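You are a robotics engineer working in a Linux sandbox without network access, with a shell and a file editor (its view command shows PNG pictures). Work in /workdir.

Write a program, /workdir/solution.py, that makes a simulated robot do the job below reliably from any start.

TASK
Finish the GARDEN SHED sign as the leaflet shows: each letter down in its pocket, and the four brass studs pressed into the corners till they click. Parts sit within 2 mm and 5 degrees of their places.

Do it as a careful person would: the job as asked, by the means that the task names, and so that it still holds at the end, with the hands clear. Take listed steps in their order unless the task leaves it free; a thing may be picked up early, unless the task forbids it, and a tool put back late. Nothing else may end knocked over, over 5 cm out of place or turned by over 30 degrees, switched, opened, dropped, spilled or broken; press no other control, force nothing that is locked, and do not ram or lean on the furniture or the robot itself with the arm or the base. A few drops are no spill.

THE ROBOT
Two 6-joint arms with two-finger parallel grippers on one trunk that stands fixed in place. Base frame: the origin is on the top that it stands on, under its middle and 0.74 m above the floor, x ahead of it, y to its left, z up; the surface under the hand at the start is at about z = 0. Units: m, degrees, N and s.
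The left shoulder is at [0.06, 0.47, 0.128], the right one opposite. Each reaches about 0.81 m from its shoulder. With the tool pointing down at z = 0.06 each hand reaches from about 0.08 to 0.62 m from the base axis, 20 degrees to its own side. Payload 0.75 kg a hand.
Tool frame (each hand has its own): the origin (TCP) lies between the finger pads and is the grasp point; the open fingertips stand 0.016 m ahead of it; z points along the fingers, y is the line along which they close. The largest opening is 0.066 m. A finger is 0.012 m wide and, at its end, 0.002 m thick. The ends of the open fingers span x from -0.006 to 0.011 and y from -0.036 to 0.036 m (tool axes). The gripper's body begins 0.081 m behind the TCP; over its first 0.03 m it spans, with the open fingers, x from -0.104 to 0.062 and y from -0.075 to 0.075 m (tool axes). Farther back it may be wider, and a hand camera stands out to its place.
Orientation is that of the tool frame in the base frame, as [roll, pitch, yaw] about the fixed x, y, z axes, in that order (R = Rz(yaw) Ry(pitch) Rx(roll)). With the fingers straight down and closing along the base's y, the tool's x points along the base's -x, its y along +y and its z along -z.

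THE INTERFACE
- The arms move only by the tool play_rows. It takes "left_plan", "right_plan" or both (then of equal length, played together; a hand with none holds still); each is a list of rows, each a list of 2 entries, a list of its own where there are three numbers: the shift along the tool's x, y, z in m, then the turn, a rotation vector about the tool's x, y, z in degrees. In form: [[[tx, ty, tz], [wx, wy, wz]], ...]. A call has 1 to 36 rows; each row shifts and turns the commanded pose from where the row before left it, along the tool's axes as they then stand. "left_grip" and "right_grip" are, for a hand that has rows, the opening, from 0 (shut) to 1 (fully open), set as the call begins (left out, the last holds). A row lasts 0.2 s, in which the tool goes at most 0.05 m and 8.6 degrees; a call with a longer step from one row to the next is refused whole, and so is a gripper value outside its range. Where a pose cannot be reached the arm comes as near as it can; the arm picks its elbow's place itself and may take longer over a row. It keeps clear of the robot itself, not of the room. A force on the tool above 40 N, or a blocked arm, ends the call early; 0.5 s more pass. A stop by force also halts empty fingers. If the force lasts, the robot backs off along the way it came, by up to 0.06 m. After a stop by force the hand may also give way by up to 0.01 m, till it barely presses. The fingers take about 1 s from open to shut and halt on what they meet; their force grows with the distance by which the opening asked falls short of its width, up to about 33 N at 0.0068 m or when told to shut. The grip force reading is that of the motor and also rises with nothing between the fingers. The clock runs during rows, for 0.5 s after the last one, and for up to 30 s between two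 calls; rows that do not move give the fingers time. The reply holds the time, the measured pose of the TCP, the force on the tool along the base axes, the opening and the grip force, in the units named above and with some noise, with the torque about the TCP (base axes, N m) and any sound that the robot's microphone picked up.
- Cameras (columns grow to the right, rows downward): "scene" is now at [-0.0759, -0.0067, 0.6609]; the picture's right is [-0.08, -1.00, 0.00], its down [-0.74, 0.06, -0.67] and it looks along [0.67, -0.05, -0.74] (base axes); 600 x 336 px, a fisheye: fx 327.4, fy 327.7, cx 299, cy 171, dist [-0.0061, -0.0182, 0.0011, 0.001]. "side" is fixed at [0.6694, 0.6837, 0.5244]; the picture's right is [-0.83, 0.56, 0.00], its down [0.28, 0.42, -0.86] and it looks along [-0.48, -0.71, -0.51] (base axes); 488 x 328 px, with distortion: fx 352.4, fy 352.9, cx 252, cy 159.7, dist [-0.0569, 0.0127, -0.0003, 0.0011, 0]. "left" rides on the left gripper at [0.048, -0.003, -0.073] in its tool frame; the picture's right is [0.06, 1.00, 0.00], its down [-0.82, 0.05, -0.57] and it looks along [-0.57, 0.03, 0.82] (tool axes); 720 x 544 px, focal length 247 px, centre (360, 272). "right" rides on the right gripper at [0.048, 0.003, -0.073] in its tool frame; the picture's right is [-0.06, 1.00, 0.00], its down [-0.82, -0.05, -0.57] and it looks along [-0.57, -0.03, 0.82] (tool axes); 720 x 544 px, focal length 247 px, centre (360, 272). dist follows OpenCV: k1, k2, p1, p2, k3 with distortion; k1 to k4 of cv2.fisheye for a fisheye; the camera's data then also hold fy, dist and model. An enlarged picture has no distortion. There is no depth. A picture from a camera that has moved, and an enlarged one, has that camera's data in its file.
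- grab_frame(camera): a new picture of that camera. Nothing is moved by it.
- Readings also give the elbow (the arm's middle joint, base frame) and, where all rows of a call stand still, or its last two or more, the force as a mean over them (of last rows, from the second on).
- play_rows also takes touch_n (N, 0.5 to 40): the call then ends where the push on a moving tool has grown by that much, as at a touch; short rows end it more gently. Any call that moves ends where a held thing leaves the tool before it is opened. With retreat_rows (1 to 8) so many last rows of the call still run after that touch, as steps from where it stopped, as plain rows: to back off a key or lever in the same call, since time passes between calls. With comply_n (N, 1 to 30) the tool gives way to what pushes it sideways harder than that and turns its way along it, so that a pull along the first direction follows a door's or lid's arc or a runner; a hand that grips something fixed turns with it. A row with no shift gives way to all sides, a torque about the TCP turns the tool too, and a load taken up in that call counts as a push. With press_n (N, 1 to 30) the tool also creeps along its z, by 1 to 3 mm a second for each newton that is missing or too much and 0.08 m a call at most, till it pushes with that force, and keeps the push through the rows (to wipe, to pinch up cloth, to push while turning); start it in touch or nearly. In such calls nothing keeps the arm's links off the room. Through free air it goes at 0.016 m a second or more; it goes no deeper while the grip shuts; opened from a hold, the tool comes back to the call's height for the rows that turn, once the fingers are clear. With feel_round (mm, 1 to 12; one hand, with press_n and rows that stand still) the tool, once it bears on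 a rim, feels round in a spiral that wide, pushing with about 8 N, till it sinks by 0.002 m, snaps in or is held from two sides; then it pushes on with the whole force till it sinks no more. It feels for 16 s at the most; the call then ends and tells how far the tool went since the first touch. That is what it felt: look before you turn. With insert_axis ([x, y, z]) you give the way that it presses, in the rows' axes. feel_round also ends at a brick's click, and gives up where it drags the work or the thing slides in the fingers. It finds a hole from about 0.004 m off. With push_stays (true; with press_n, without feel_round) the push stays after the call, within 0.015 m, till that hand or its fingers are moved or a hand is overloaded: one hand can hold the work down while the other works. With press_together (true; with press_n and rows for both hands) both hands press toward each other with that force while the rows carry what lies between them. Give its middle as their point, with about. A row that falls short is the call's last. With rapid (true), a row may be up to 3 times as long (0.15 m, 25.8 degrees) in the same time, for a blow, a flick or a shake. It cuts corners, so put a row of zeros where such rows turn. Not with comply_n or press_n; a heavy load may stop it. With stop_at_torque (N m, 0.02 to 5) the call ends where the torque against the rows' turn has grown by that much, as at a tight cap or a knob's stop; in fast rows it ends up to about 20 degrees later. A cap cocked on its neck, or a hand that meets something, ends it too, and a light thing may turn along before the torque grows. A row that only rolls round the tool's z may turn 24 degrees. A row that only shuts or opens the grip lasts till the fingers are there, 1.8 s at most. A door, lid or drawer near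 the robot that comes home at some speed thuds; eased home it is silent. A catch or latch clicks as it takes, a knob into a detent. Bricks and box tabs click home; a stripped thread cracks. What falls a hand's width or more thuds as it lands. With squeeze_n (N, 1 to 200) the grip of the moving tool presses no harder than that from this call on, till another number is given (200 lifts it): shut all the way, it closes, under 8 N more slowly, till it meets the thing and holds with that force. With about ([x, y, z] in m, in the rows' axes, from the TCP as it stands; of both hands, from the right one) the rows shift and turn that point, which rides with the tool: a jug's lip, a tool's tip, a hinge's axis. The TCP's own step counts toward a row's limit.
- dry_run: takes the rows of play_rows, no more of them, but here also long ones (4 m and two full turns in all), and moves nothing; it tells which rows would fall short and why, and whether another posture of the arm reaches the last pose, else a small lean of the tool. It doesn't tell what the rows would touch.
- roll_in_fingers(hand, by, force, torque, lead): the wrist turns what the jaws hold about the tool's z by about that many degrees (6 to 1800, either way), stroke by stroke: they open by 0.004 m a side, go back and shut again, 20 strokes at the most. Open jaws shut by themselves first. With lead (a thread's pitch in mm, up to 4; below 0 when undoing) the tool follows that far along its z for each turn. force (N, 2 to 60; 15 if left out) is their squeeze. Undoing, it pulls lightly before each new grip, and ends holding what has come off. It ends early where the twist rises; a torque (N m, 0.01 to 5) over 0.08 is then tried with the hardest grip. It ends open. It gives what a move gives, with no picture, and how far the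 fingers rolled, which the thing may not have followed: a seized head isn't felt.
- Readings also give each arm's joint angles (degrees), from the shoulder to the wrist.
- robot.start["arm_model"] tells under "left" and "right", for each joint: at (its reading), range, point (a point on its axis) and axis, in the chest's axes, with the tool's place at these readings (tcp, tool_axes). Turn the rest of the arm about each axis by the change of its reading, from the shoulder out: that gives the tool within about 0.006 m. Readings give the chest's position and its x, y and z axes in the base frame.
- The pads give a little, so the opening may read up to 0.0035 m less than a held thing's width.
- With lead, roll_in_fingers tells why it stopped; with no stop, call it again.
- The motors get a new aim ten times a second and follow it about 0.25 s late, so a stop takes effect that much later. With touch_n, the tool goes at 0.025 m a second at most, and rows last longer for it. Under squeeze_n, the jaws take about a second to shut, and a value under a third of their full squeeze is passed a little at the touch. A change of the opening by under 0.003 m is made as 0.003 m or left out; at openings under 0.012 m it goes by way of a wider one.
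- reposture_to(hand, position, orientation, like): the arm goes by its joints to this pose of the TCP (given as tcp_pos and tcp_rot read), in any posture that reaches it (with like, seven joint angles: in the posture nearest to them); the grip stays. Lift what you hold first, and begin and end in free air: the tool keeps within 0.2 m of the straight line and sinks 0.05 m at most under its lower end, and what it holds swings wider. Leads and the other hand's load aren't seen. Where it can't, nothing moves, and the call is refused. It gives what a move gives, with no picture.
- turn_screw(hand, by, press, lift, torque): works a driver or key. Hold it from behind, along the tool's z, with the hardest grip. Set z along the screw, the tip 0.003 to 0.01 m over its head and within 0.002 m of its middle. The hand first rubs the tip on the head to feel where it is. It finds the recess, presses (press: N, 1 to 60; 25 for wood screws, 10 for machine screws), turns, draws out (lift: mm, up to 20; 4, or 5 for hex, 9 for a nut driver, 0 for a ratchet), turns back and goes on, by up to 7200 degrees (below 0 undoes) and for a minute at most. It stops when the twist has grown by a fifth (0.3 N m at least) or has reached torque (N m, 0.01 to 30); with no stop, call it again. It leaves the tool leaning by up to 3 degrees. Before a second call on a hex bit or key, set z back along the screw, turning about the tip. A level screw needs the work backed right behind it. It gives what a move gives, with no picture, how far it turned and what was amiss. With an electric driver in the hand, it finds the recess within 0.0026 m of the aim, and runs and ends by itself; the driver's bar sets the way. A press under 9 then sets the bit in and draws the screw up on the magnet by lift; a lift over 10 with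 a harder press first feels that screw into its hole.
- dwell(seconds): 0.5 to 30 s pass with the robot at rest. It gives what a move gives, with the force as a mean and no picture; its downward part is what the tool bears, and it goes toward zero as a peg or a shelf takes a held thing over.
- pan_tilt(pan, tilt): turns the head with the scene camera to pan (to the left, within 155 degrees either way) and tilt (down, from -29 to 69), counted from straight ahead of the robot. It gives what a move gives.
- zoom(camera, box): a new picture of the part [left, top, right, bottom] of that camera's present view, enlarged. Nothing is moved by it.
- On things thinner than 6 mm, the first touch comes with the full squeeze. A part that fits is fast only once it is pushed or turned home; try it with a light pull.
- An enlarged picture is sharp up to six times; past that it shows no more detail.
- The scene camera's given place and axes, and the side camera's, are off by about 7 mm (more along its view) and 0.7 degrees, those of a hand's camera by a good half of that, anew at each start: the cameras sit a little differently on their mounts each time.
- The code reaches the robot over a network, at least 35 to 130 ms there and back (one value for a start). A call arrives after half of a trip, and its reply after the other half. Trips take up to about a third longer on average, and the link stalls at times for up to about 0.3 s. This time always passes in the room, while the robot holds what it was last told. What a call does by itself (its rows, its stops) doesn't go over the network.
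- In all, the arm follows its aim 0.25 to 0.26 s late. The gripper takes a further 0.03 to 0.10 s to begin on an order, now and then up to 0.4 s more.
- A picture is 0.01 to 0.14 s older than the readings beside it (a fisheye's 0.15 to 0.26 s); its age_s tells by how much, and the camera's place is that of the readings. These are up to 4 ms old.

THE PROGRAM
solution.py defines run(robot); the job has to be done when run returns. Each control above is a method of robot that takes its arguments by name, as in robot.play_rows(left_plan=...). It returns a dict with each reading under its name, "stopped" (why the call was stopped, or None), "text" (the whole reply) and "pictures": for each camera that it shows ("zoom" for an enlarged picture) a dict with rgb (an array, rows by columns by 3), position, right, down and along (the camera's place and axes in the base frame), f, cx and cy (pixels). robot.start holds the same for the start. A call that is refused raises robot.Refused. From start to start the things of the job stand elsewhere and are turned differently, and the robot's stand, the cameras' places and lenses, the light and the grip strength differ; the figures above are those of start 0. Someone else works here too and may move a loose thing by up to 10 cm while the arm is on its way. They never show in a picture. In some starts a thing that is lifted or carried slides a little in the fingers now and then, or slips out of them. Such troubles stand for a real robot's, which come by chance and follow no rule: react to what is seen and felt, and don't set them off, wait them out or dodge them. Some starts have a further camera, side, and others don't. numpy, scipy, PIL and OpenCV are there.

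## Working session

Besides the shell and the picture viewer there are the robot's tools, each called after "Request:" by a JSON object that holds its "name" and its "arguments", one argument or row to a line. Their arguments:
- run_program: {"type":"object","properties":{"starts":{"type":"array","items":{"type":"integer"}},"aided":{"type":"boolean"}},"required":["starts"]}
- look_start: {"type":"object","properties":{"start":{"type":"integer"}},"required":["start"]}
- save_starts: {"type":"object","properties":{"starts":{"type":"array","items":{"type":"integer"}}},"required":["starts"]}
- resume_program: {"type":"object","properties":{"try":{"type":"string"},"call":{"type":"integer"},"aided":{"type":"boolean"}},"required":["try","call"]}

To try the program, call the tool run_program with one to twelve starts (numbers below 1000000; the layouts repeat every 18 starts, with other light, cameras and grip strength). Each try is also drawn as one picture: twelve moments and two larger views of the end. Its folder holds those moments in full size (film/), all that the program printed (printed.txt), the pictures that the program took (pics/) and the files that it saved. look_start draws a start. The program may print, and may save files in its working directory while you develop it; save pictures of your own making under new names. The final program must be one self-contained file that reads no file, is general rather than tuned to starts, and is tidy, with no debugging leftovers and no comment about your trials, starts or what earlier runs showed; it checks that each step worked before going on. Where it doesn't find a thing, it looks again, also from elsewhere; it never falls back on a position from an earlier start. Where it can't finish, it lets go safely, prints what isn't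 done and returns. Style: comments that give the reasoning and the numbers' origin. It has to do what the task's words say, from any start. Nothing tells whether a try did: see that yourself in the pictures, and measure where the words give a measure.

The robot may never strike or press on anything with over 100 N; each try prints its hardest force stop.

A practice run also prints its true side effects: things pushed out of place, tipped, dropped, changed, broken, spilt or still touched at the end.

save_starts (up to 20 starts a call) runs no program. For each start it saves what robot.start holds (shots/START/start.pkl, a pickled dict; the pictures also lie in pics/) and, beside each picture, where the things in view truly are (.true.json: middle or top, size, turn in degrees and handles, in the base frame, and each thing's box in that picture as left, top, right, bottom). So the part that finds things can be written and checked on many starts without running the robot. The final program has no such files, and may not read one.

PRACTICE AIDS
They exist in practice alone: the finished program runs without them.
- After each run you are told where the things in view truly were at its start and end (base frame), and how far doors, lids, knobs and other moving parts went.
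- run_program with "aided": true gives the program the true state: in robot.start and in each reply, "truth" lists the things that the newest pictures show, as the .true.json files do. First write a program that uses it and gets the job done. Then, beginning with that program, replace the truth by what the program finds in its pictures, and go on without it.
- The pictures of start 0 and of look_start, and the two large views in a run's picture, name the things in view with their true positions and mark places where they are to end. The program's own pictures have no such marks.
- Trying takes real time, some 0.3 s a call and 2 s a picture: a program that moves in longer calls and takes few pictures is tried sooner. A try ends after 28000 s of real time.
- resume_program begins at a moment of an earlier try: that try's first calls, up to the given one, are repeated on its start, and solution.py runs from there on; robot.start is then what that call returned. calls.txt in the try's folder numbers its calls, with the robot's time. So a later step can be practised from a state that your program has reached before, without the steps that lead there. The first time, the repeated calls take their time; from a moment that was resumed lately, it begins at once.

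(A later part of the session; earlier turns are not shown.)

```bash
cd /workdir && cat src/f_arm.py src/g_plan.py
```

```text
# ---------------------------------------------------------------- the arms

# Links as in robot.start["arm_model"]: shoulder to elbow (forward, up), forearm, wrist to TCP.
UPPER_ARM, FOREARM, HAND = (59.5, 300.0), 300.0, 200.0
# Joints: waist, shoulder, elbow, forearm roll, wrist pitch, wrist roll. The ranges are the
# model's less a margin; they also keep off the stretched elbow and the straight wrist.
LOWEST = np.array([-150, -95, 24, -120, 14, -168.0])
HIGHEST = np.array([150, 67, 165, 120, 122, 168.0])
# A joint stays put until its command leads it by this much (friction against a soft servo).
DEAD_BAND = np.array([0.15, 1.1, 0.5, 0.2, 0.2, 0.2])
# The middle of that band lies off zero by the arm's weight.
SAG = np.array([0, -1.3, -0.45, 0, -0.05, 0])
# N m for each degree by which a command leads its joint, measured by pushing on the plaque.
STIFFNESS = np.array([6.5, 4, 4.5, 1.1, 1.3, 1.1])


def forward(shoulder, joints):
    q = np.moveaxis(np.asarray(joints, float), -1, 0)
    return (shift(*shoulder) @ turn(Z, q[0]) @ turn(Y, q[1]) @ shift(UPPER_ARM[0], 0, UPPER_ARM[1])
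            @ turn(Y, q[2]) @ shift(z=FOREARM) @ turn(Z, q[3]) @ turn(Y, q[4]) @ turn(Z, q[5]) @ shift(z=HAND))


def inverse(shoulder, pose):
    """Joint angles, elbow up, for tool pose(s); out of reach the elbow comes out below its range."""
    wrist = pose[..., :3, 3] - HAND * pose[..., :3, 2] - shoulder
    upper, skew = np.hypot(*UPPER_ARM), np.arctan2(*UPPER_ARM)
    bend = np.arccos(np.clip(((wrist ** 2).sum(-1) - upper ** 2 - FOREARM ** 2) / (2 * upper * FOREARM), -1, 0.995))
    lean = (np.arctan2(length(wrist[..., :2]), wrist[..., Z])
            - np.arctan2(FOREARM * np.sin(bend), upper + FOREARM * np.cos(bend)))
    waist = heading(wrist)
    m = turn(Y, -np.degrees(lean + bend)) @ turn(Z, -waist) @ pose
    return np.stack([waist, np.degrees(lean - skew), np.degrees(bend + skew), heading(m[..., :2, 2]),
                     tilt_of(m), heading(m[..., 2, :2] * [-1, 1])], -1)


class Drive:
    """Moves one arm so that its readings, not its commands, end up where they are wanted."""

    def __init__(self, robot, name):
        self.robot, self.name = robot, name
        self.side = 1 if name == 'left' else -1
        model = robot.start['arm_model'][name]
        self.shoulder = 1000 * (np.array(model['point'][1]) + robot.start['chest position'])
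        self.note(robot.start)
        self.command = self.joints
        # Command minus reading at which each joint starts to move down (row 0) and up (row 1).
        self.leads = SAG + np.array([-DEAD_BAND, DEAD_BAND])

    def note(self, reply):
        self.reply = reply
        axes = Rotation.from_euler('xyz', reply[self.name + '_tcp_rot'], degrees=True).as_matrix()
        self.reading = frame(axes, 1000 * np.array(reply[self.name + '_tcp_pos']))
        self.joints = inverse(self.shoulder, self.reading)
        self.opening = 1000 * reply[self.name + '_opening']
        self.force = np.array(reply[self.name + '_force'])

    def reposture(self, pose):
        """Go by the joints to a pose in the readings' terms; the command is then known exactly."""
        self.command = inverse(self.shoulder, pose)
        signs = [-self.side, 1, 1, -self.side, 1, -self.side]
        self.note(self.robot.reposture_to(
            hand=self.name, position=(pose[:3, 3] / 1000).tolist(),
            orientation=Rotation.from_matrix(pose[:3, :3]).as_euler('xyz', degrees=True).tolist(),
            like=np.insert(self.command * signs, 2, 0).tolist()))

    def send(self, commands, opening=None, **options):
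        """Play commanded joint angles, one to a row (more where a row would be too long)."""
        rows = []
        last = forward(self.shoulder, self.command)
        for pose in forward(self.shoulder, commands):
            step = gap(last, pose)
            count = int(max(length(step[:3]) / 49, length(step[3:]) / 8.5)) + 1
            for _ in range(count):
                own = step.reshape(2, 3) @ last[:3, :3] / count
                rows.append([(own[0] / 1000).tolist(), own[1].tolist()])
                last = nudge(last, step / count)
        if opening is not None:
            options[self.name + '_grip'] = float(np.clip(opening / WIDEST, 0, 1))
        self.command = np.array(commands[-1])
        for first in range(0, len(rows), 36):
            self.note(self.robot.play_rows(**{self.name + '_plan': rows[first:first + 36]}, **options))
            if self.reply['stopped']:
                self.command = self.joints + self.leads.mean(0)
                raise Trouble(f'the {self.name} arm was stopped: {self.reply["stopped"]}')

    def follow(self, path, free=True, **options):
        """Lead the readings along a path of joint angles; in free air, learn the leads anew."""
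        lead, last, commands = np.clip(self.command - self.joints, *self.leads + [[-0.2], [0.2]]), self.joints, []
        way = np.sign(lead - self.leads.mean(0))
        moved = np.zeros(6, bool)
        for joints in path:
            # A joint turns back only for a step that is worth crossing its dead band.
            moving = ((joints - last) * way > 0) | (abs(joints - last) > DEAD_BAND / 4)
            way = np.where(moving, np.sign(joints - last), way)
            lead = np.where(moving, np.where(way > 0, self.leads[1], self.leads[0]), lead)
            last = np.where(moving, joints, last)
            moved |= moving
            commands.append(last + lead)
        self.send(commands + commands[-1:], **options)
        if free:
            # The joints stick and slip, so only half of a miss is put down to the lead.
            missed = np.clip(last - self.joints, -1, 1) * moved
            self.leads += missed * np.where([way < 0, way > 0], 0.5, 0.25)
            self.leads = self.leads.mean(0) + [[-1], [1]] * np.clip(
                (self.leads[1] - self.leads[0]) / 2, DEAD_BAND / 2, DEAD_BAND * 1.8)

    def bear_down(self, force):
        """Push harder by so many newtons, straight down.

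        The wrist is much softer than the arm, so a command that merely lies lower would push the
        fingertips outward too. Instead each joint gets just the lead that this force asks of it.
        """
        tips = forward(self.shoulder, self.joints + np.vstack([np.zeros(6), np.eye(6)])) @ [TIP_X, 0, TIP_Z, 1]
        levers = np.degrees(tips[1:, Z] - tips[0, Z]) / 1000
        self.send([self.command - force * levers / STIFFNESS] * 3)


class Arm(Drive):
    """An arm with its camera, in world terms: readings are corrected by what the camera has seen."""

    def __init__(self, robot, name):
        super().__init__(robot, name)
        self.stated_mount = inv(self.reading) @ camera_pose(robot.start['pictures'][name])
        self.mount = self.stated_mount
        self.grey = None
        self.sightings = []
        self.set_errors(np.zeros(18))

    def set_errors(self, errors):
        """Errors of the joints' zeros, of the tool on its flange and of the world's frame."""
        self.errors = errors
        self.flange = nudge(np.eye(4), errors[6:12])
        self.base = nudge(shift(x=350), errors[12:]) @ shift(x=-350)

    def pose_at(self, joints):
        return self.base @ forward(self.shoulder, joints + self.errors[:6]) @ self.flange

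    def joints_for(self, pose):
        return inverse(self.shoulder, inv(self.base) @ pose @ inv(self.flange)) - self.errors[:6]

    @property
    def tool(self):
        return self.pose_at(self.joints)

    def fingers(self):
        return jaws(FINGERS, self.opening, self.tool)

    def calibrate(self, tool):
        """Take in that the tool was truly seen at this pose, and fit the errors to all sightings."""
        self.sightings.append((self.joints, tool))
        # The task gives some degrees for the readings and 7 mm and 0.7 degrees for the scene
        # camera, which sets the world's frame; that frame is levelled on the plaque, though.
        doubt = np.array([1.5, 1, 1, 2, 2, 2, .4, .4, .4, .3, .3, .3, 8, 8, .7, .2, .2, .8])

        def misfit(errors):
            self.set_errors(errors)
            gaps = [gap(self.pose_at(joints), seen) / np.repeat([0.5, 0.2], 3) for joints, seen in self.sightings]
            return np.concatenate([errors / doubt, *gaps])

        self.set_errors(least_squares(misfit, self.errors, x_scale=doubt, max_nfev=6).x)

    def look(self, point=None, half=None):
        """A picture of the hand's camera: all of it, or enlarged to half mm round a world point."""
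        if point is None:
            reply = self.robot.grab_frame(camera=self.name)
        else:
            whole = View(self.robot.start['pictures'][self.name], self.tool @ self.mount)
            size = whole.size * np.clip(2 * half * whole.scale(point) / whole.size[1], 1 / 5, 1)
            corner = np.clip(whole.project(point) - size / 2, 0, whole.size - size)
            reply = self.robot.zoom(camera=self.name, box=np.r_[corner, corner + size].round().tolist())
        if self.name + '_tcp_pos' in reply:
            self.note(reply)
        return View(reply['pictures'][self.name if point is None else 'zoom'], self.tool @ self.mount, self.grey)

    def find_fingertips(self):
        """Measure where the camera sits (it is some mm off) from the open fingers in its picture."""
        view = self.look(carry(self.tool, [0, 0, TIP_Z]), 45)
        view.pose = self.stated_mount
        tips = jaws(TIPS, self.opening)
        fits = [Fit([view], tips, np.eye(4), [3, 3, 4, .4, .4, .4], 2,
                    start=slide(view, tips, shift(*depth * view.pose[:3, 2]), 14, grain=1)[0])
                for depth in (-6, 0, 6)]
        best = max(fits, key=lambda fit: fit.score)
        if best.score > 0.55:
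            self.mount = inv(best.pose) @ self.stated_mount
        return best.score > 0.55

    def line(self, start, end):
        """Joint angles along a straight line between two tool poses, kept within the joints' ranges."""
        step = gap(start, end)
        shares = np.linspace(0, 1, int(length(step[:3]) / 12) + 2)
        knots = self.joints_for(np.array([nudge(start, share * step) for share in shares]))
        if abs(np.diff(knots, axis=0)).max() > 90:
            raise Trouble(f'the {self.name} wrist would have to turn past its end')
        return knots.clip(LOWEST - 6, HIGHEST + 3)

    def glide(self, knots, speed, **options):
        """Go through knots of joint angles at up to speed (mm/s) and 35 degrees/s, easing in and out."""
        knots = np.vstack([self.joints, knots])
        ways = length(np.diff(self.pose_at(knots)[:, :3, 3], axis=0))
        rows = np.maximum(ways / (0.2 * speed), abs(np.diff(knots, axis=0)).max(1) / 7)
        marks = np.r_[0, np.cumsum(rows + 1e-6)]
        count = int(marks[-1] + min(marks[-1], 2)) + 1
        pace = np.minimum(np.minimum(np.arange(count) + 1, count - np.arange(count)), 3)
        at = marks[-1] * np.cumsum(pace) / pace.sum()
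        self.follow(np.stack([np.interp(at, marks, angles) for angles in knots.T], 1), **options)

    def move(self, tool, speed, **options):
        self.glide(self.line(self.tool, tool), speed, **options)

    def grip(self, opening):
        self.send([self.command], opening)


# ---------------------------------------------------------------- choosing grasps and ways

def hand_hull():
    """Points on the outside of the shut hand, and to which side each moves as the jaws open."""
    points = []
    for rings, heights in ((TIP_RINGS, (16, 12, 7, 1, -8, -20)), (FINGER_RINGS, (-36, -46, -58, -70))):
        rings = np.array(rings)
        for z in heights:
            x0, x1, inner, outer = (np.interp(z, rings[:, 0], rings[:, k]) for k in range(1, 5))
            points += [(x0, outer, z), (x1, outer, z), ((x0 + x1) / 2, outer, z), (x0, inner, z), (x1, inner, z)]
    # The body as the task gives it, the camera and the wrist, each with 5 mm to spare.
    body = [(x, 81, z) for x in np.linspace(-109, 67, 8) for z in (-76, -135)]
    body += [(x, y, -76) for x in (-109, 67) for y in (12, 46)] + [(x, 20, -65) for x in (30, 72)]
    body += [(x, 40, -135) for x in (-120, 75)] + [(x, 50, -230) for x in (-60, 60)]
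    hull = np.array(points + body)
    sides = np.r_[np.ones(len(points)), np.zeros(len(body))]
    return np.vstack([hull, hull * [1, -1, 1]]), np.r_[sides, -sides][:, None] * [0, 0.5, 0]


HULL, SPREAD = hand_hull()


def hand_room(tools, openings, solids):
    """For each tool pose, the least distance (up to 14) between the hand and the table or some solids."""
    points = HULL + np.reshape(openings, (-1, 1, 1)) * SPREAD
    return clearance(carry_each(tools, points), solids, 14).min(1)


# Where a letter has flat sides right opposite each other: (width across, offset from its middle,
# cost). Off its middle, or where the two flats only just meet, the hold is second best.
GRIPS = {
    'A': [(34, -3, 0), (46, -7.5, 0.9), (46, 7.5, 0.9)],
    'D': [(34, 0, 0), (46, -3, 0)],
    'E': [(46, 0, 0), (34, -18.5, 0.6), (34, 18.5, 0.6)],
    'G': [(46, 0, 0), (34, -5, 0)],
    'H': [(34, 0, 0), (46, -12.5, 0.3), (46, 12.5, 0.3)],
    'N': [(34, 0, 0), (46, -12.5, 0.3), (46, 12.5, 0.3)],
    'R': [(34, 8.5, 0.1), (46, -12.5, 0.3), (46, 8, 0.9)],
    'S': [(46, 0, 0)],
    'stud': [(18, 0, 0), (18.5, 0, 1.2)],
}
# The jaws come up to a part this much wider than it is, from this far back.
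GAPE, STANDOFF = 10.0, 36.0


def strokes(name):
    """Points along the middle of a letter's strokes."""
    starts, ends = (np.vstack([np.roll(loop, -k, 0) for loop in OUTLINES[name]]) for k in (0, 1))
    rim, index = along(starts, ends, 1.0)
    points = rim + 4.4 * unit(ends - starts)[index, ::-1] * [-1, 1]
    return np.pad(points[length(points[:, None] - rim).min(1) > 4], ((0, 0), (0, 1)))


def grasps_of(name):
    """Tool poses in a part's frame, pitched all round the closing line, with their widths and costs."""
    tips, pitches = [], np.arange(-180, 180, 7.5)
    for width, offset, cost in GRIPS[name]:
        # A stud is held across its head, or else from its dome to the tip of its peg.
        across = shift(z=-1.25) @ turn(X, 90) if width == 18.5 else turn(Z, 90 * (width == 34))
        for pitch in pitches:
            sin, cos = np.sin(np.radians(pitch)), np.cos(np.radians(pitch))
            tip = [offset - 2 * sin, 0, -2 * cos]
            if name != 'stud' and abs(cos) > 0.6:
                # The tip's lower corner stays 2.5 above the plaque when the letter is in its pocket.
                tip[Z] = np.sign(cos) * (POCKET_DEPTH - 9 + 2.5 + 5 * abs(sin))
            tips.append((across @ shift(*tip) @ turn(Y, pitch), width, cost))
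    if name != 'stud':
        # A letter that stands close beside something can still be lifted out by its faces, near its top.
        middles = strokes(name)
        for spin in turn(X, 90) @ turn(Y, pitches):
            tips.append((shift(*middles[length(middles - 12 * spin[:3, 2]).argmin()]) @ spin, 18, 2))
    found = [(tip @ turn(Z, roll) @ DOWN @ shift(-TIP_X, 0, -TIP_Z), width, cost)
             for tip, width, cost in tips for roll in (0, 180)]
    return [np.array(column) for column in zip(*found)]


def releases_of(name):
    """Ways to set a part down, as (its turn, the index of the way it then rests, cost)."""
    if name == 'stud':
        # By its profile it rolls back onto its side from up to 110 degrees, and onto its peg from 62.
        ways = [(0, 0, 0.5), (48, 1, 0), (-48, 2, 0), (90, 3, 0), (-90, 4, 0), (98, 3, 0.15), (-98, 4, 0.15),
                (54, 1, 0.05), (-54, 2, 0.05), (36, 1, 0.1), (-36, 2, 0.1)]
        return [(turn(Y, tilt), rest, cost) for tilt, rest, cost in ways]
    # A letter falls flat from under 62 degrees, and back onto its side from 28 degrees off it.
    ways = [(0, 0, 0), (90, 1, 0.2), (-90, 2, 0.2), (104, 1, 0.5), (-104, 2, 0.5)]
    return ([(turn(Y, tilt), rest, cost) for tilt, rest, cost in ways]
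            + [(turn(axis, tilt), 0, abs(tilt) / 60) for axis in (X, Y) for tilt in (20, -20, 40, -40)])


def strain(arm, tools, openings, solids, shunned=(), give=0):
    """How awkward tool poses are, from about 0 (upright, free, well in reach) to infinite.

    Give widens the bounds by that many mm and degrees, for poses that can no longer be chosen freely.
    """
    costs = np.full(len(tools), np.inf)
    lean = 180 - tilt_of(tools)
    able = np.flatnonzero(lean < 54 + give)
    joints = np.array([arm.joints_for(poses) for poses in
                       (tools[able], tools[able] @ shift(z=-STANDOFF), shift(z=45) @ tools[able])])
    margins = np.minimum(joints - LOWEST, HIGHEST - joints).min(0) + give
    able, margins = able[margins.min(1) > 0], margins[margins.min(1) > 0]
    if len(able):
        openings = np.broadcast_to(openings, len(tools))[able]
        room, height = (hand_room(tools[able], openings, things) for things in (solids, []))
        # The boxes are a little larger than the things in them, so a graze is dear but not ruled
        # out. The table is where it is.
        free = (room > -2 - give) & (height > 2.5 - give / 3)
        costs[able] = (np.where(free, 2.5 * np.exp(-room.clip(-5) / 1.6), np.inf)
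                       + (lean[able] / 70) ** 2 + (lean[able] / 44) ** 4
                       + np.exp(-margins / [5, 5, 10, 5, 5, 4]) @ [1, 1, 2, 1, 1, 0.5])
    for pose in shunned:
        alike = (tools[:, :3, :3] * pose[:3, :3]).sum((1, 2)) > 2.85
        costs += 1.0 * (alike & (length(tools[:, :3, 3] - pose[:3, 3]) < 15))
    return costs


class Route:
    """The cheapest way to bring a part to one of some places, if need be by way of the table.

    Setting it down and taking it anew turns it over, or passes it to the other arm.
    """
    REGRASP = 1.8

    def __init__(self, scene, arms, part, places, shunned, give=0):
        self.scene, self.arms, self.part, self.shunned = scene, arms, part, shunned
        self.give, self.gape = give, GAPE - 1.5 * give
        self.grasps, self.widths, self.fuss = grasps_of(part.name)
        self.solids = scene.solids(part)
        self.ends = [(k, PLACES[k][1] @ same) for k in places for same in SAME[part.name]]
        # The last 3 mm needn't be in the fingers.
        self.goals = np.array([scene.plaque @ shift(z=3) @ seat for _, seat in self.ends])
        self.onward = {arm: self.costs(arm, self.goals, self.grasps, self.widths + 6).min(0) for arm in arms}
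        self.stages = self.values = None

    def costs(self, arm, poses, grasps, openings, give=0):
        """Strain for each pose of the part (rows) and each grasp (columns)."""
        tools = (poses[:, None] @ grasps).reshape(-1, 4, 4)
        costs = strain(arm, tools, np.tile(openings, len(poses)), self.solids, self.shunned, give)
        return costs.reshape(len(poses), -1)

    def weigh_stages(self):
        """Find what it still costs from each way of setting the part down on a bare spot."""
        name = self.part.name
        bare = self.scene.bare(50, self.part)
        # Near the robot, where both arms reach or one of them can lean every way.
        spots = np.unique([length(bare - (135, y, 0)).argmin() for y in (0, 70, -70, 150, -150)])
        turns, rests, extra = (np.array(column) for column in zip(*releases_of(name)))
        turns = turn(Z, np.arange(0, 360, 24))[:, None] @ turns
        turns[..., 2, 3] = underside(name, turns)
        stages = np.array([shift(*bare[spot]) @ turns for spot in spots])
        touch = {arm: np.array([self.costs(arm, poses.reshape(-1, 4, 4), self.grasps, self.widths + GAPE)
                                for poses in stages]).reshape(-1, len(rests), len(self.grasps)) for arm in self.arms}
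        for _ in range(4):
            values = np.min([(touch[arm] + self.fuss + self.onward[arm]).min(2) for arm in self.arms], 0)
            values = values[:, rests] + extra + self.REGRASP
            for arm in self.arms:
                self.onward[arm] = np.minimum(self.onward[arm], (touch[arm] + values[..., None]).min((0, 1)))
        self.stages, self.values = stages.reshape(-1, 4, 4), values.ravel()

    def first(self):
        """Cost, arm, the part's pose, and grasp and width for taking it."""
        starts = self.part.pose @ SAME[self.part.name]
        takes = [self.costs(arm, starts, self.grasps, self.widths + self.gape, self.give) + self.fuss
                 for arm in self.arms]
        totals = np.array([take + self.onward[arm] for take, arm in zip(takes, self.arms)])
        if totals.min() > np.min(takes) + self.REGRASP + 0.4:
            self.weigh_stages()
            totals = np.array([take + self.onward[arm] for take, arm in zip(takes, self.arms)])
        a, s, g = np.unravel_index(totals.argmin(), totals.shape)
        return totals.min(), self.arms[a], starts[s], self.grasps[g], self.widths[g]

    def next(self, arm, grasp, width):
        """For the part as it is truly held: (place, pose in the plaque) or (None, pose on the table)."""
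        direct = self.costs(arm, self.goals, grasp[None], [width + 6])[:, 0]
        if direct.min() > self.REGRASP + 0.4:
            if self.stages is None:
                self.weigh_stages()
            staged = self.costs(arm, self.stages, grasp[None], [width + GAPE])[:, 0] + np.minimum(self.values, 30)
            if staged.min() < direct.min():
                return None, self.stages[staged.argmin()]
        return self.ends[direct.argmin()] if direct.min() < np.inf else (None, anywhere(self.scene, arm))


# Tool poses at the origin, pointing down or leaning, in every roll.
STANCES = np.array([turn(Z, way) @ turn(Y, lean) @ turn(Z, roll - way) @ DOWN for lean in (0, 12, 24, 36)
                    for way in range(0, 360, 30 if lean else 360) for roll in range(0, 360, 30)])


def easiest(arm, tools, costs):
    """The least cost, counting in the way there, and its tool pose (None if there is none)."""
    costs = costs + abs(arm.joints_for(tools) - arm.joints).max(1) / 200
    return costs.min(), tools[costs.argmin()] if costs.min() < np.inf else None


def anywhere(scene, arm):
    """A pose on a bare spot at which an arm can let go of its part, however that lies in the fingers."""
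    bare = scene.bare(50)
    name, held = arm.held.name, arm.held.pose
    tools = shift(*bare[length(bare - (150, arm.side * 120, 0)).argmin()]) @ STANCES
    tools[:, 2, 3] = np.maximum(underside(name, tools @ held) - (tools @ held)[:, 2, 3], TIP_Z + 6)
    tool = easiest(arm, tools, strain(arm, tools, arm.width + GAPE, scene.solids(), give=3))[1]
    if tool is None:
        raise Trouble(f'there is no room to set the {name} down')
    return tool @ held


def vantage(arm, solids, point, toward, distance, shunned):
    """Cost and tool pose for the hand's camera to see a point from about the direction toward."""
    # This line of sight passes well clear of the fingers.
    sight = unit(np.array([-0.2, 0, 1]))
    tools = shift(*point) @ STANCES @ shift(*-arm.mount[:3, 3] - distance * sight)
    back = -tools[:, :3, :3] @ sight
    hidden = clearance(point + back[:, None] * np.array([[22], [35], [50]]), solids, 12).min(1)
    costs = strain(arm, tools, WIDEST, solids, shunned) + (14 - hand_room(shift(z=-8) @ tools, WIDEST, solids)) / 4
    return easiest(arm, tools, costs + 14 * (1 - back @ unit(np.asarray(toward))) + (12 - hidden) / 6)
```

```bash
cd /workdir && cat src/h_hand.py
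```

```text
# ---------------------------------------------------------------- what a hand does

# A part is brought this high over the plaque's face, clear of the letters that stand out by 11.
HOVER = 22.0
# The golden angle spreads any number of tries evenly round a point.
SCATTER = 0.2 * np.arange(9)[:, None] * turn(Z, 137.5 * np.arange(9))[:, :2, 0]


class Hand(Arm):
    """An arm at work in the scene. Only one is out at a time; its partner is parked meanwhile."""

    def __init__(self, robot, name, scene):
        self.scene, self.partner = scene, None
        super().__init__(robot, name)
        self.held, self.width = None, 0  # the part in the fingers, posed in the tool's frame
        self.shunned = []  # tool poses at which something went wrong
        # Beside its own shoulder the hand is out of the head camera's sight.
        self.home = shift(250, self.side * 520, 250) @ DOWN
        self.parked = False

    def note(self, reply):
        super().note(reply)
        if self.scene.plaque is not None and re.search('heard:.*(snap|click)', reply['text']):
            here = carry(inv(self.scene.plaque), self.tool[:3, 3])
            self.scene.clicked |= {k for k in STUDS if length(PLACES[k][1][:3, 3] - here) < 50}

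    def park(self):
        if not self.parked:
            # At the start the hand is high in the air and needs no way planned.
            if self.scene.plaque is not None:
                self.travel(self.pose_at(inverse(self.shoulder, self.home)))
            self.reposture(self.home)
            self.parked = True

    def travel(self, tool, opening=None):
        """Go up, across and down to a tool pose, no higher than it takes to clear everything."""
        self.partner.park()
        self.parked = False
        solids, start, ways = self.scene.solids(), self.tool, []
        for height in range(85, 250, 20):
            up, down = (self.line(pose, shift(z=max(height - pose[2, 3], 0)) @ pose) for pose in (start, tool))
            across = np.linspace(up[-1], down[-1], 40)
            tools = self.pose_at(across)
            room = hand_room(tools, max(self.opening, opening or 0), solids).min()
            if self.held:
                points = carry(self.held.pose, SHAPES[self.held.name].points[::8])
                room = min(room, clearance(carry_each(tools, points), solids).min())
            ways.append((room - height / 100, np.vstack([up, across, down[::-1]])))
            if room > 13:
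                break
        self.glide(max(ways, key=lambda way: way[0])[1], 220, opening=opening)

    def back_off(self):
        """After trouble: let go of what isn't held, and come away the way the fingers point."""
        if self.held and abs(self.opening - self.width) > 5:
            self.held = None
        if not self.parked and self.tool[2, 3] < 70:
            if self.held:
                self.move(shift(z=STANDOFF) @ self.tool, 60, free=False)
            else:
                self.grip(min(self.opening + 6, WIDEST))
                self.move(self.tool @ shift(z=-STANDOFF), 60, free=False)

    # ------------------------------------------------------------ seeing

    def get_bearings(self):
        """Calibrate the arm and its camera by looking at the plaque from four postures."""
        scene = self.scene
        self.sightings, greys = [], []
        self.set_errors(np.zeros(18))
        toward = heading(scene.plaque[:3, 3] - self.shoulder)
        # Near and far, rolled both ways and leaning to either side, so that every joint's error shows.
        for reach, swing, roll, way, lean in ((400, 0, 0, 0, 20), (530, 0, 90, 0, 0), (460, 8, -120, 90, 22),
                                              (460, -8, -20, -90, 22)):
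            self.travel(shift(*self.shoulder[:2], 150) @ turn(Z, toward + swing) @ shift(reach)
                        @ turn(Z, way) @ turn(Y, -lean) @ turn(Z, roll - way) @ DOWN, WIDEST)
            if self.mount is self.stated_mount and not self.find_fingertips():
                continue
            view, pieces = self.look(), scene.sign()
            fit = max((Fit([view], pieces, scene.plaque, [10, 10, 10, 3, 3, 3], 4, self.fingers(),
                           slide(view, pieces, scene.plaque @ turn(Z, twist), 28, self.fingers(), 2.5)[0])
                       for twist in (-3, 0, 3)), key=lambda fit: fit.score)
            if fit.score > GOOD:
                self.calibrate(scene.plaque @ inv(fit.pose) @ self.tool)
                view.pose = self.tool @ self.mount
                greys.append(view.colours_at(scene.bare(30), self.fingers() + scene.solids()[:-len(ROBOT)]))
        if len(self.sightings) < 3:
            raise Trouble(f'the {self.name} hand does not see the plaque where it should be')
        self.grey = np.median(np.vstack(greys), 0)

    def refit(self, name, pose, doubt, blockers):
        """Look closely for a part that is expected at a pose, give or take a finger's width."""
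        stud = name == 'stud'
        view = self.look(pose[:3, 3], SHAPES[name].radius + 15)
        blockers = [*blockers, *self.fingers()]
        starts = (pose, slide(view, alone(name), pose, 10, blockers, 0.7 if stud else 1.2)[0])
        fits = [Fit([view], alone(name), pose, doubt, slack, blockers, start)
                for start in starts for slack in ([1] if stud else LETTER_SLACKS)]
        return max(fits, key=lambda fit: fit.score), view

    def check_hold(self, thorough=False):
        """See how the part lies in the fingers: it may slide, and turn about their closing line."""
        name, tool = self.held.name, self.tool
        if abs(self.opening - self.width) > 5:
            raise Trouble(f'the {name} has left the fingers')
        fit, view = self.refit(name, tool @ self.held.pose, [3, 3, 3, 5, 5, 5], self.scene.blockers())
        if thorough or fit.score < 0.7:
            hidden, colour = self.scene.blockers() + self.fingers(), colour_of(view, name)
            pivot = tool @ shift(*self.held.pose[:3, 3] if name == 'stud' else (TIP_X, 0, TIP_Z - 4))
            fits = [fit]
            for pitch in range(-180, 180, 20) if name == 'stud' else range(-60, 61, 12):
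                guess = pivot @ turn(Y, pitch) @ inv(pivot) @ tool @ self.held.pose
                fits.append(Fit([view], alone(name), guess, [4, 4, 4, 8, 8, 8], 1.5, hidden,
                                slide(view, alone(name), guess, 10, hidden, 1)[0]))
            fit = max(fits, key=lambda other: merit(view, name, other, colour) + 0.1 * (other is fits[0]))
        # In the hand's own shadow even a true fit finds few edges; a worse one changes nothing.
        if fit.score > 0.45:
            self.held.pose = inv(tool) @ fit.pose
        return view

    def check_plaque(self, close, plaque, part):
        """The plaque's pose as this hand sees it from here, given a close view of a placed solid at it."""
        scene, views = self.scene, [self.look(), close]
        pieces, hidden = scene.sign(), [part, *self.fingers()]
        fit = Fit(views, pieces, plaque, [3, 3, 2, .5, .5, .7], 2.5, hidden)
        if fit.score < 0.7:
            start = slide(views[0], pieces, plaque, 15, hidden, 1.5)[0]
            fit = max(fit, Fit(views, pieces, start, [4, 4, 2, .5, .5, 2], 3, hidden), key=lambda fit: fit.score)
        if fit.score < GOOD:
            raise Trouble('the plaque is not where it was')
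        # The seated letters have play in their pockets, so the last word is the plaque's own.
        hidden += [(solid, fit.pose @ place) for solid, place in scene.seated()]
        plaque = Fit(views, pieces[:1], fit.pose, [.5, .5, .7, .3, .3, .2], 0.4, hidden).pose
        scene.plaque = levelled(plaque, PLAQUE_TOP)
        return plaque

    # ------------------------------------------------------------ handling

    def take(self, part, pose, grasp, width, gape):
        """Pick up a loose part, which lies at a pose, with the tool at grasp in the part's frame."""
        scene, name = self.scene, part.name
        self.travel(pose @ grasp @ shift(z=-STANDOFF), width + gape)
        scene.parts.remove(part)
        self.shunned.append(pose @ grasp)
        tip = 1 if tilt_of(pose) < 1 or name == 'stud' else 3
        fit = self.refit(name, pose, [5, 5, 2, tip, tip, 8], scene.blockers())[0]
        if fit.score < GOOD:
            raise Trouble(f'the {name} is not where it was')
        tool = fit.pose @ grasp
        if length(gap(pose @ grasp, tool)[:3]) > 3:
            self.move(tool @ shift(z=-STANDOFF + 6), 60)
        # Each shorter step makes good the error of the last.
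        for back, speed in ((14, 60), (5, 40), (0, 30)):
            self.move(tool @ shift(z=-back), speed)
        self.grip(0)
        # The pads give, so the opening reads a little under the width.
        if not -3.5 < self.opening - width < 1.5:
            raise Trouble(f'the fingers did not close on the {name} as they should')
        self.held, self.width = Part(name, inv(self.tool) @ fit.pose), width
        # The fingers centre the part between them.
        self.held.pose[Y, 3] = inv(grasp)[Y, 3]
        self.move(shift(z=45) @ self.tool, 70, free=False)
        self.check_hold(thorough=name == 'stud')
        self.shunned.pop()

    def let_go(self, gape):
        self.held = None
        self.grip(self.width + gape)
        self.move(self.tool @ shift(z=-STANDOFF), 60, free=False)

    def put(self, pose):
        """Set the held part down on the table at about a pose, from which it may roll or topple."""
        name = self.held.name

        def at(height):
            return shift(z=height) @ pose @ inv(self.held.pose)

        self.travel(at(HOVER))
        self.check_hold()
        if strain(self, at(0)[None], self.width + GAPE, self.scene.solids(), give=3)[0] == np.inf:
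            raise Trouble(f'the {name} cannot be set down there as it is held now')
        self.move(at(7), 60)
        self.move(at(-1), 25, free=False)
        self.let_go(GAPE)
        self.scene.parts.append(Part(name, pose, name != 'stud' and tilt_of(pose) < 1))

    def lower(self, touching):
        """Come down through the tool pose at which the held part meets the plaque's face, and 6 beyond.

        Each short step makes good the sideways error of the last. None leads upward, for a joint
        that turns back loses its place.
        """
        self.move(shift(z=10) @ touching, 40)
        for height in (6, 4.5, 3.5, 2.6, 1.8):
            off = gap(touching, self.tool)
            if off[Z] < 1.8 or (off[Z] < 5 and length(off[:2]) < 0.3):
                break
            self.move(shift(z=min(height, off[Z] - 0.7)) @ touching, 25)
        off = gap(touching, self.tool)
        if off[Z] < 8:
            end = shift(z=-6 - off[Z]) @ self.tool if length(off[:2]) < 0.3 else shift(z=-6) @ touching
            self.move(end, 15, free=False)

    def insert(self, k, seat):
        """Bring the held part into place k, where it is to sit at seat in the plaque's frame."""
        name, plaque = self.held.name, self.scene.plaque
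        solid, depth = SHAPES[name], DEPTHS[name]
        foot = solid.corners[solid.corners[:, Z] == solid.corners[:, Z].min()]
        bias = aside = np.zeros(2)

        def at(height):
            """The tool's pose with the part's foot this high over the plaque's face."""
            return plaque @ shift(*aside, depth + height) @ seat @ inv(self.held.pose)

        def sight():
            return self.check_plaque(self.check_hold(), plaque, (solid, self.tool @ self.held.pose))

        self.scene.clicked.discard(k)
        self.travel(at(HOVER))
        for _ in range(3):
            plaque = sight()
            if strain(self, at(3 - depth)[None], self.width + 6, self.scene.solids(), give=3)[0] == np.inf:
                raise Trouble(f'the {name} cannot go in as it is held now')
            if length(gap(self.tool, at(HOVER))[:3]) < 4:
                break
            self.move(at(HOVER), 60)
        # The pocket leaves 0.35 of play, about as much as the joints stick and slip. So the part is
        # set down lightly, and if it lands on the rim it is lifted and set down again.
        for scatter in SCATTER:
            aside = bias + scatter
            self.lower(at(0))
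            plaque = sight()
            lying = carry(inv(plaque) @ self.tool @ self.held.pose, foot)
            if lying[:, Z].min() > 4:
                raise Trouble(f'something lies in the way of the {name}')
            if lying[:, Z].max() > -1.8 and lying[:, Z].mean() < -1.2:
                # It has begun to go in.
                self.move(shift(z=-6) @ self.tool, 15, free=False)
                plaque = sight()
                lying = carry(inv(plaque) @ self.tool @ self.held.pose, foot)
            if lying[:, Z].max() < -1.8:
                break
            missed = (lying - carry(seat, foot)).mean(0)[:2]
            bias = np.clip(0.3 * bias + 0.7 * (aside - missed), -2.5, 2.5)
            self.move(shift(z=20 - lying[:, Z].max()) @ self.tool, 50, free=False)
        else:
            self.shunned.append(at(3 - depth))
            raise Trouble(f'the {name} does not find its way in')
        self.move(shift(z=-depth - 2 - lying[:, Z].mean()) @ self.tool, 15, free=False)
        self.let_go(6)
        return self.inspect(name, seat, plaque)

    def inspect(self, name, seat, plaque):
        """The pose of a part that should be in its place, and how high its highest corner stands proud."""
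        fit, view = self.refit(name, plaque @ seat, [2, 2, 4, 4, 4, 4], self.scene.blockers())
        plaque = self.check_plaque(view, plaque, (SHAPES[name], fit.pose))
        off = standing(name, fit.pose, plaque @ seat)
        if fit.score < GOOD or length(off.mean(0)[:2]) > 2 or off[:, Z].max() > DEPTHS[name] - 1:
            raise Trouble(f'the {name} did not stay in its place')
        return fit.pose, off[:, Z].max()

    def press(self, k, pose, tool):
        """Push the part in place k home with the shut fingertips, which touch it with the tool at a pose."""
        name = PLACES[k][0]
        self.travel(shift(z=25) @ tool, 0)
        fit = self.refit(name, pose, [4, 4, 2, 1, 1, 1], self.scene.blockers())[0]
        if fit.score < GOOD:
            raise Trouble(f'the {name} is not where it was')
        tool = shift(*fit.pose[:3, 3] - pose[:3, 3]) @ tool
        self.move(shift(z=8) @ tool, 50)
        self.move(shift(z=3) @ tool, 25)
        self.move(shift(z=-3) @ tool, 20, free=False)
        # A stud takes up to 25 N, and the reading holds some newtons of friction on top; a letter
        # has nothing to overcome but friction. The robot stops by itself at 40 N.
        for _ in range(12):
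            if k in self.scene.clicked or self.force[Z] > (33 if name == 'stud' else 16):
                break
            self.bear_down(3.5)
        self.move(shift(z=STANDOFF) @ tool, 50, free=False)
```

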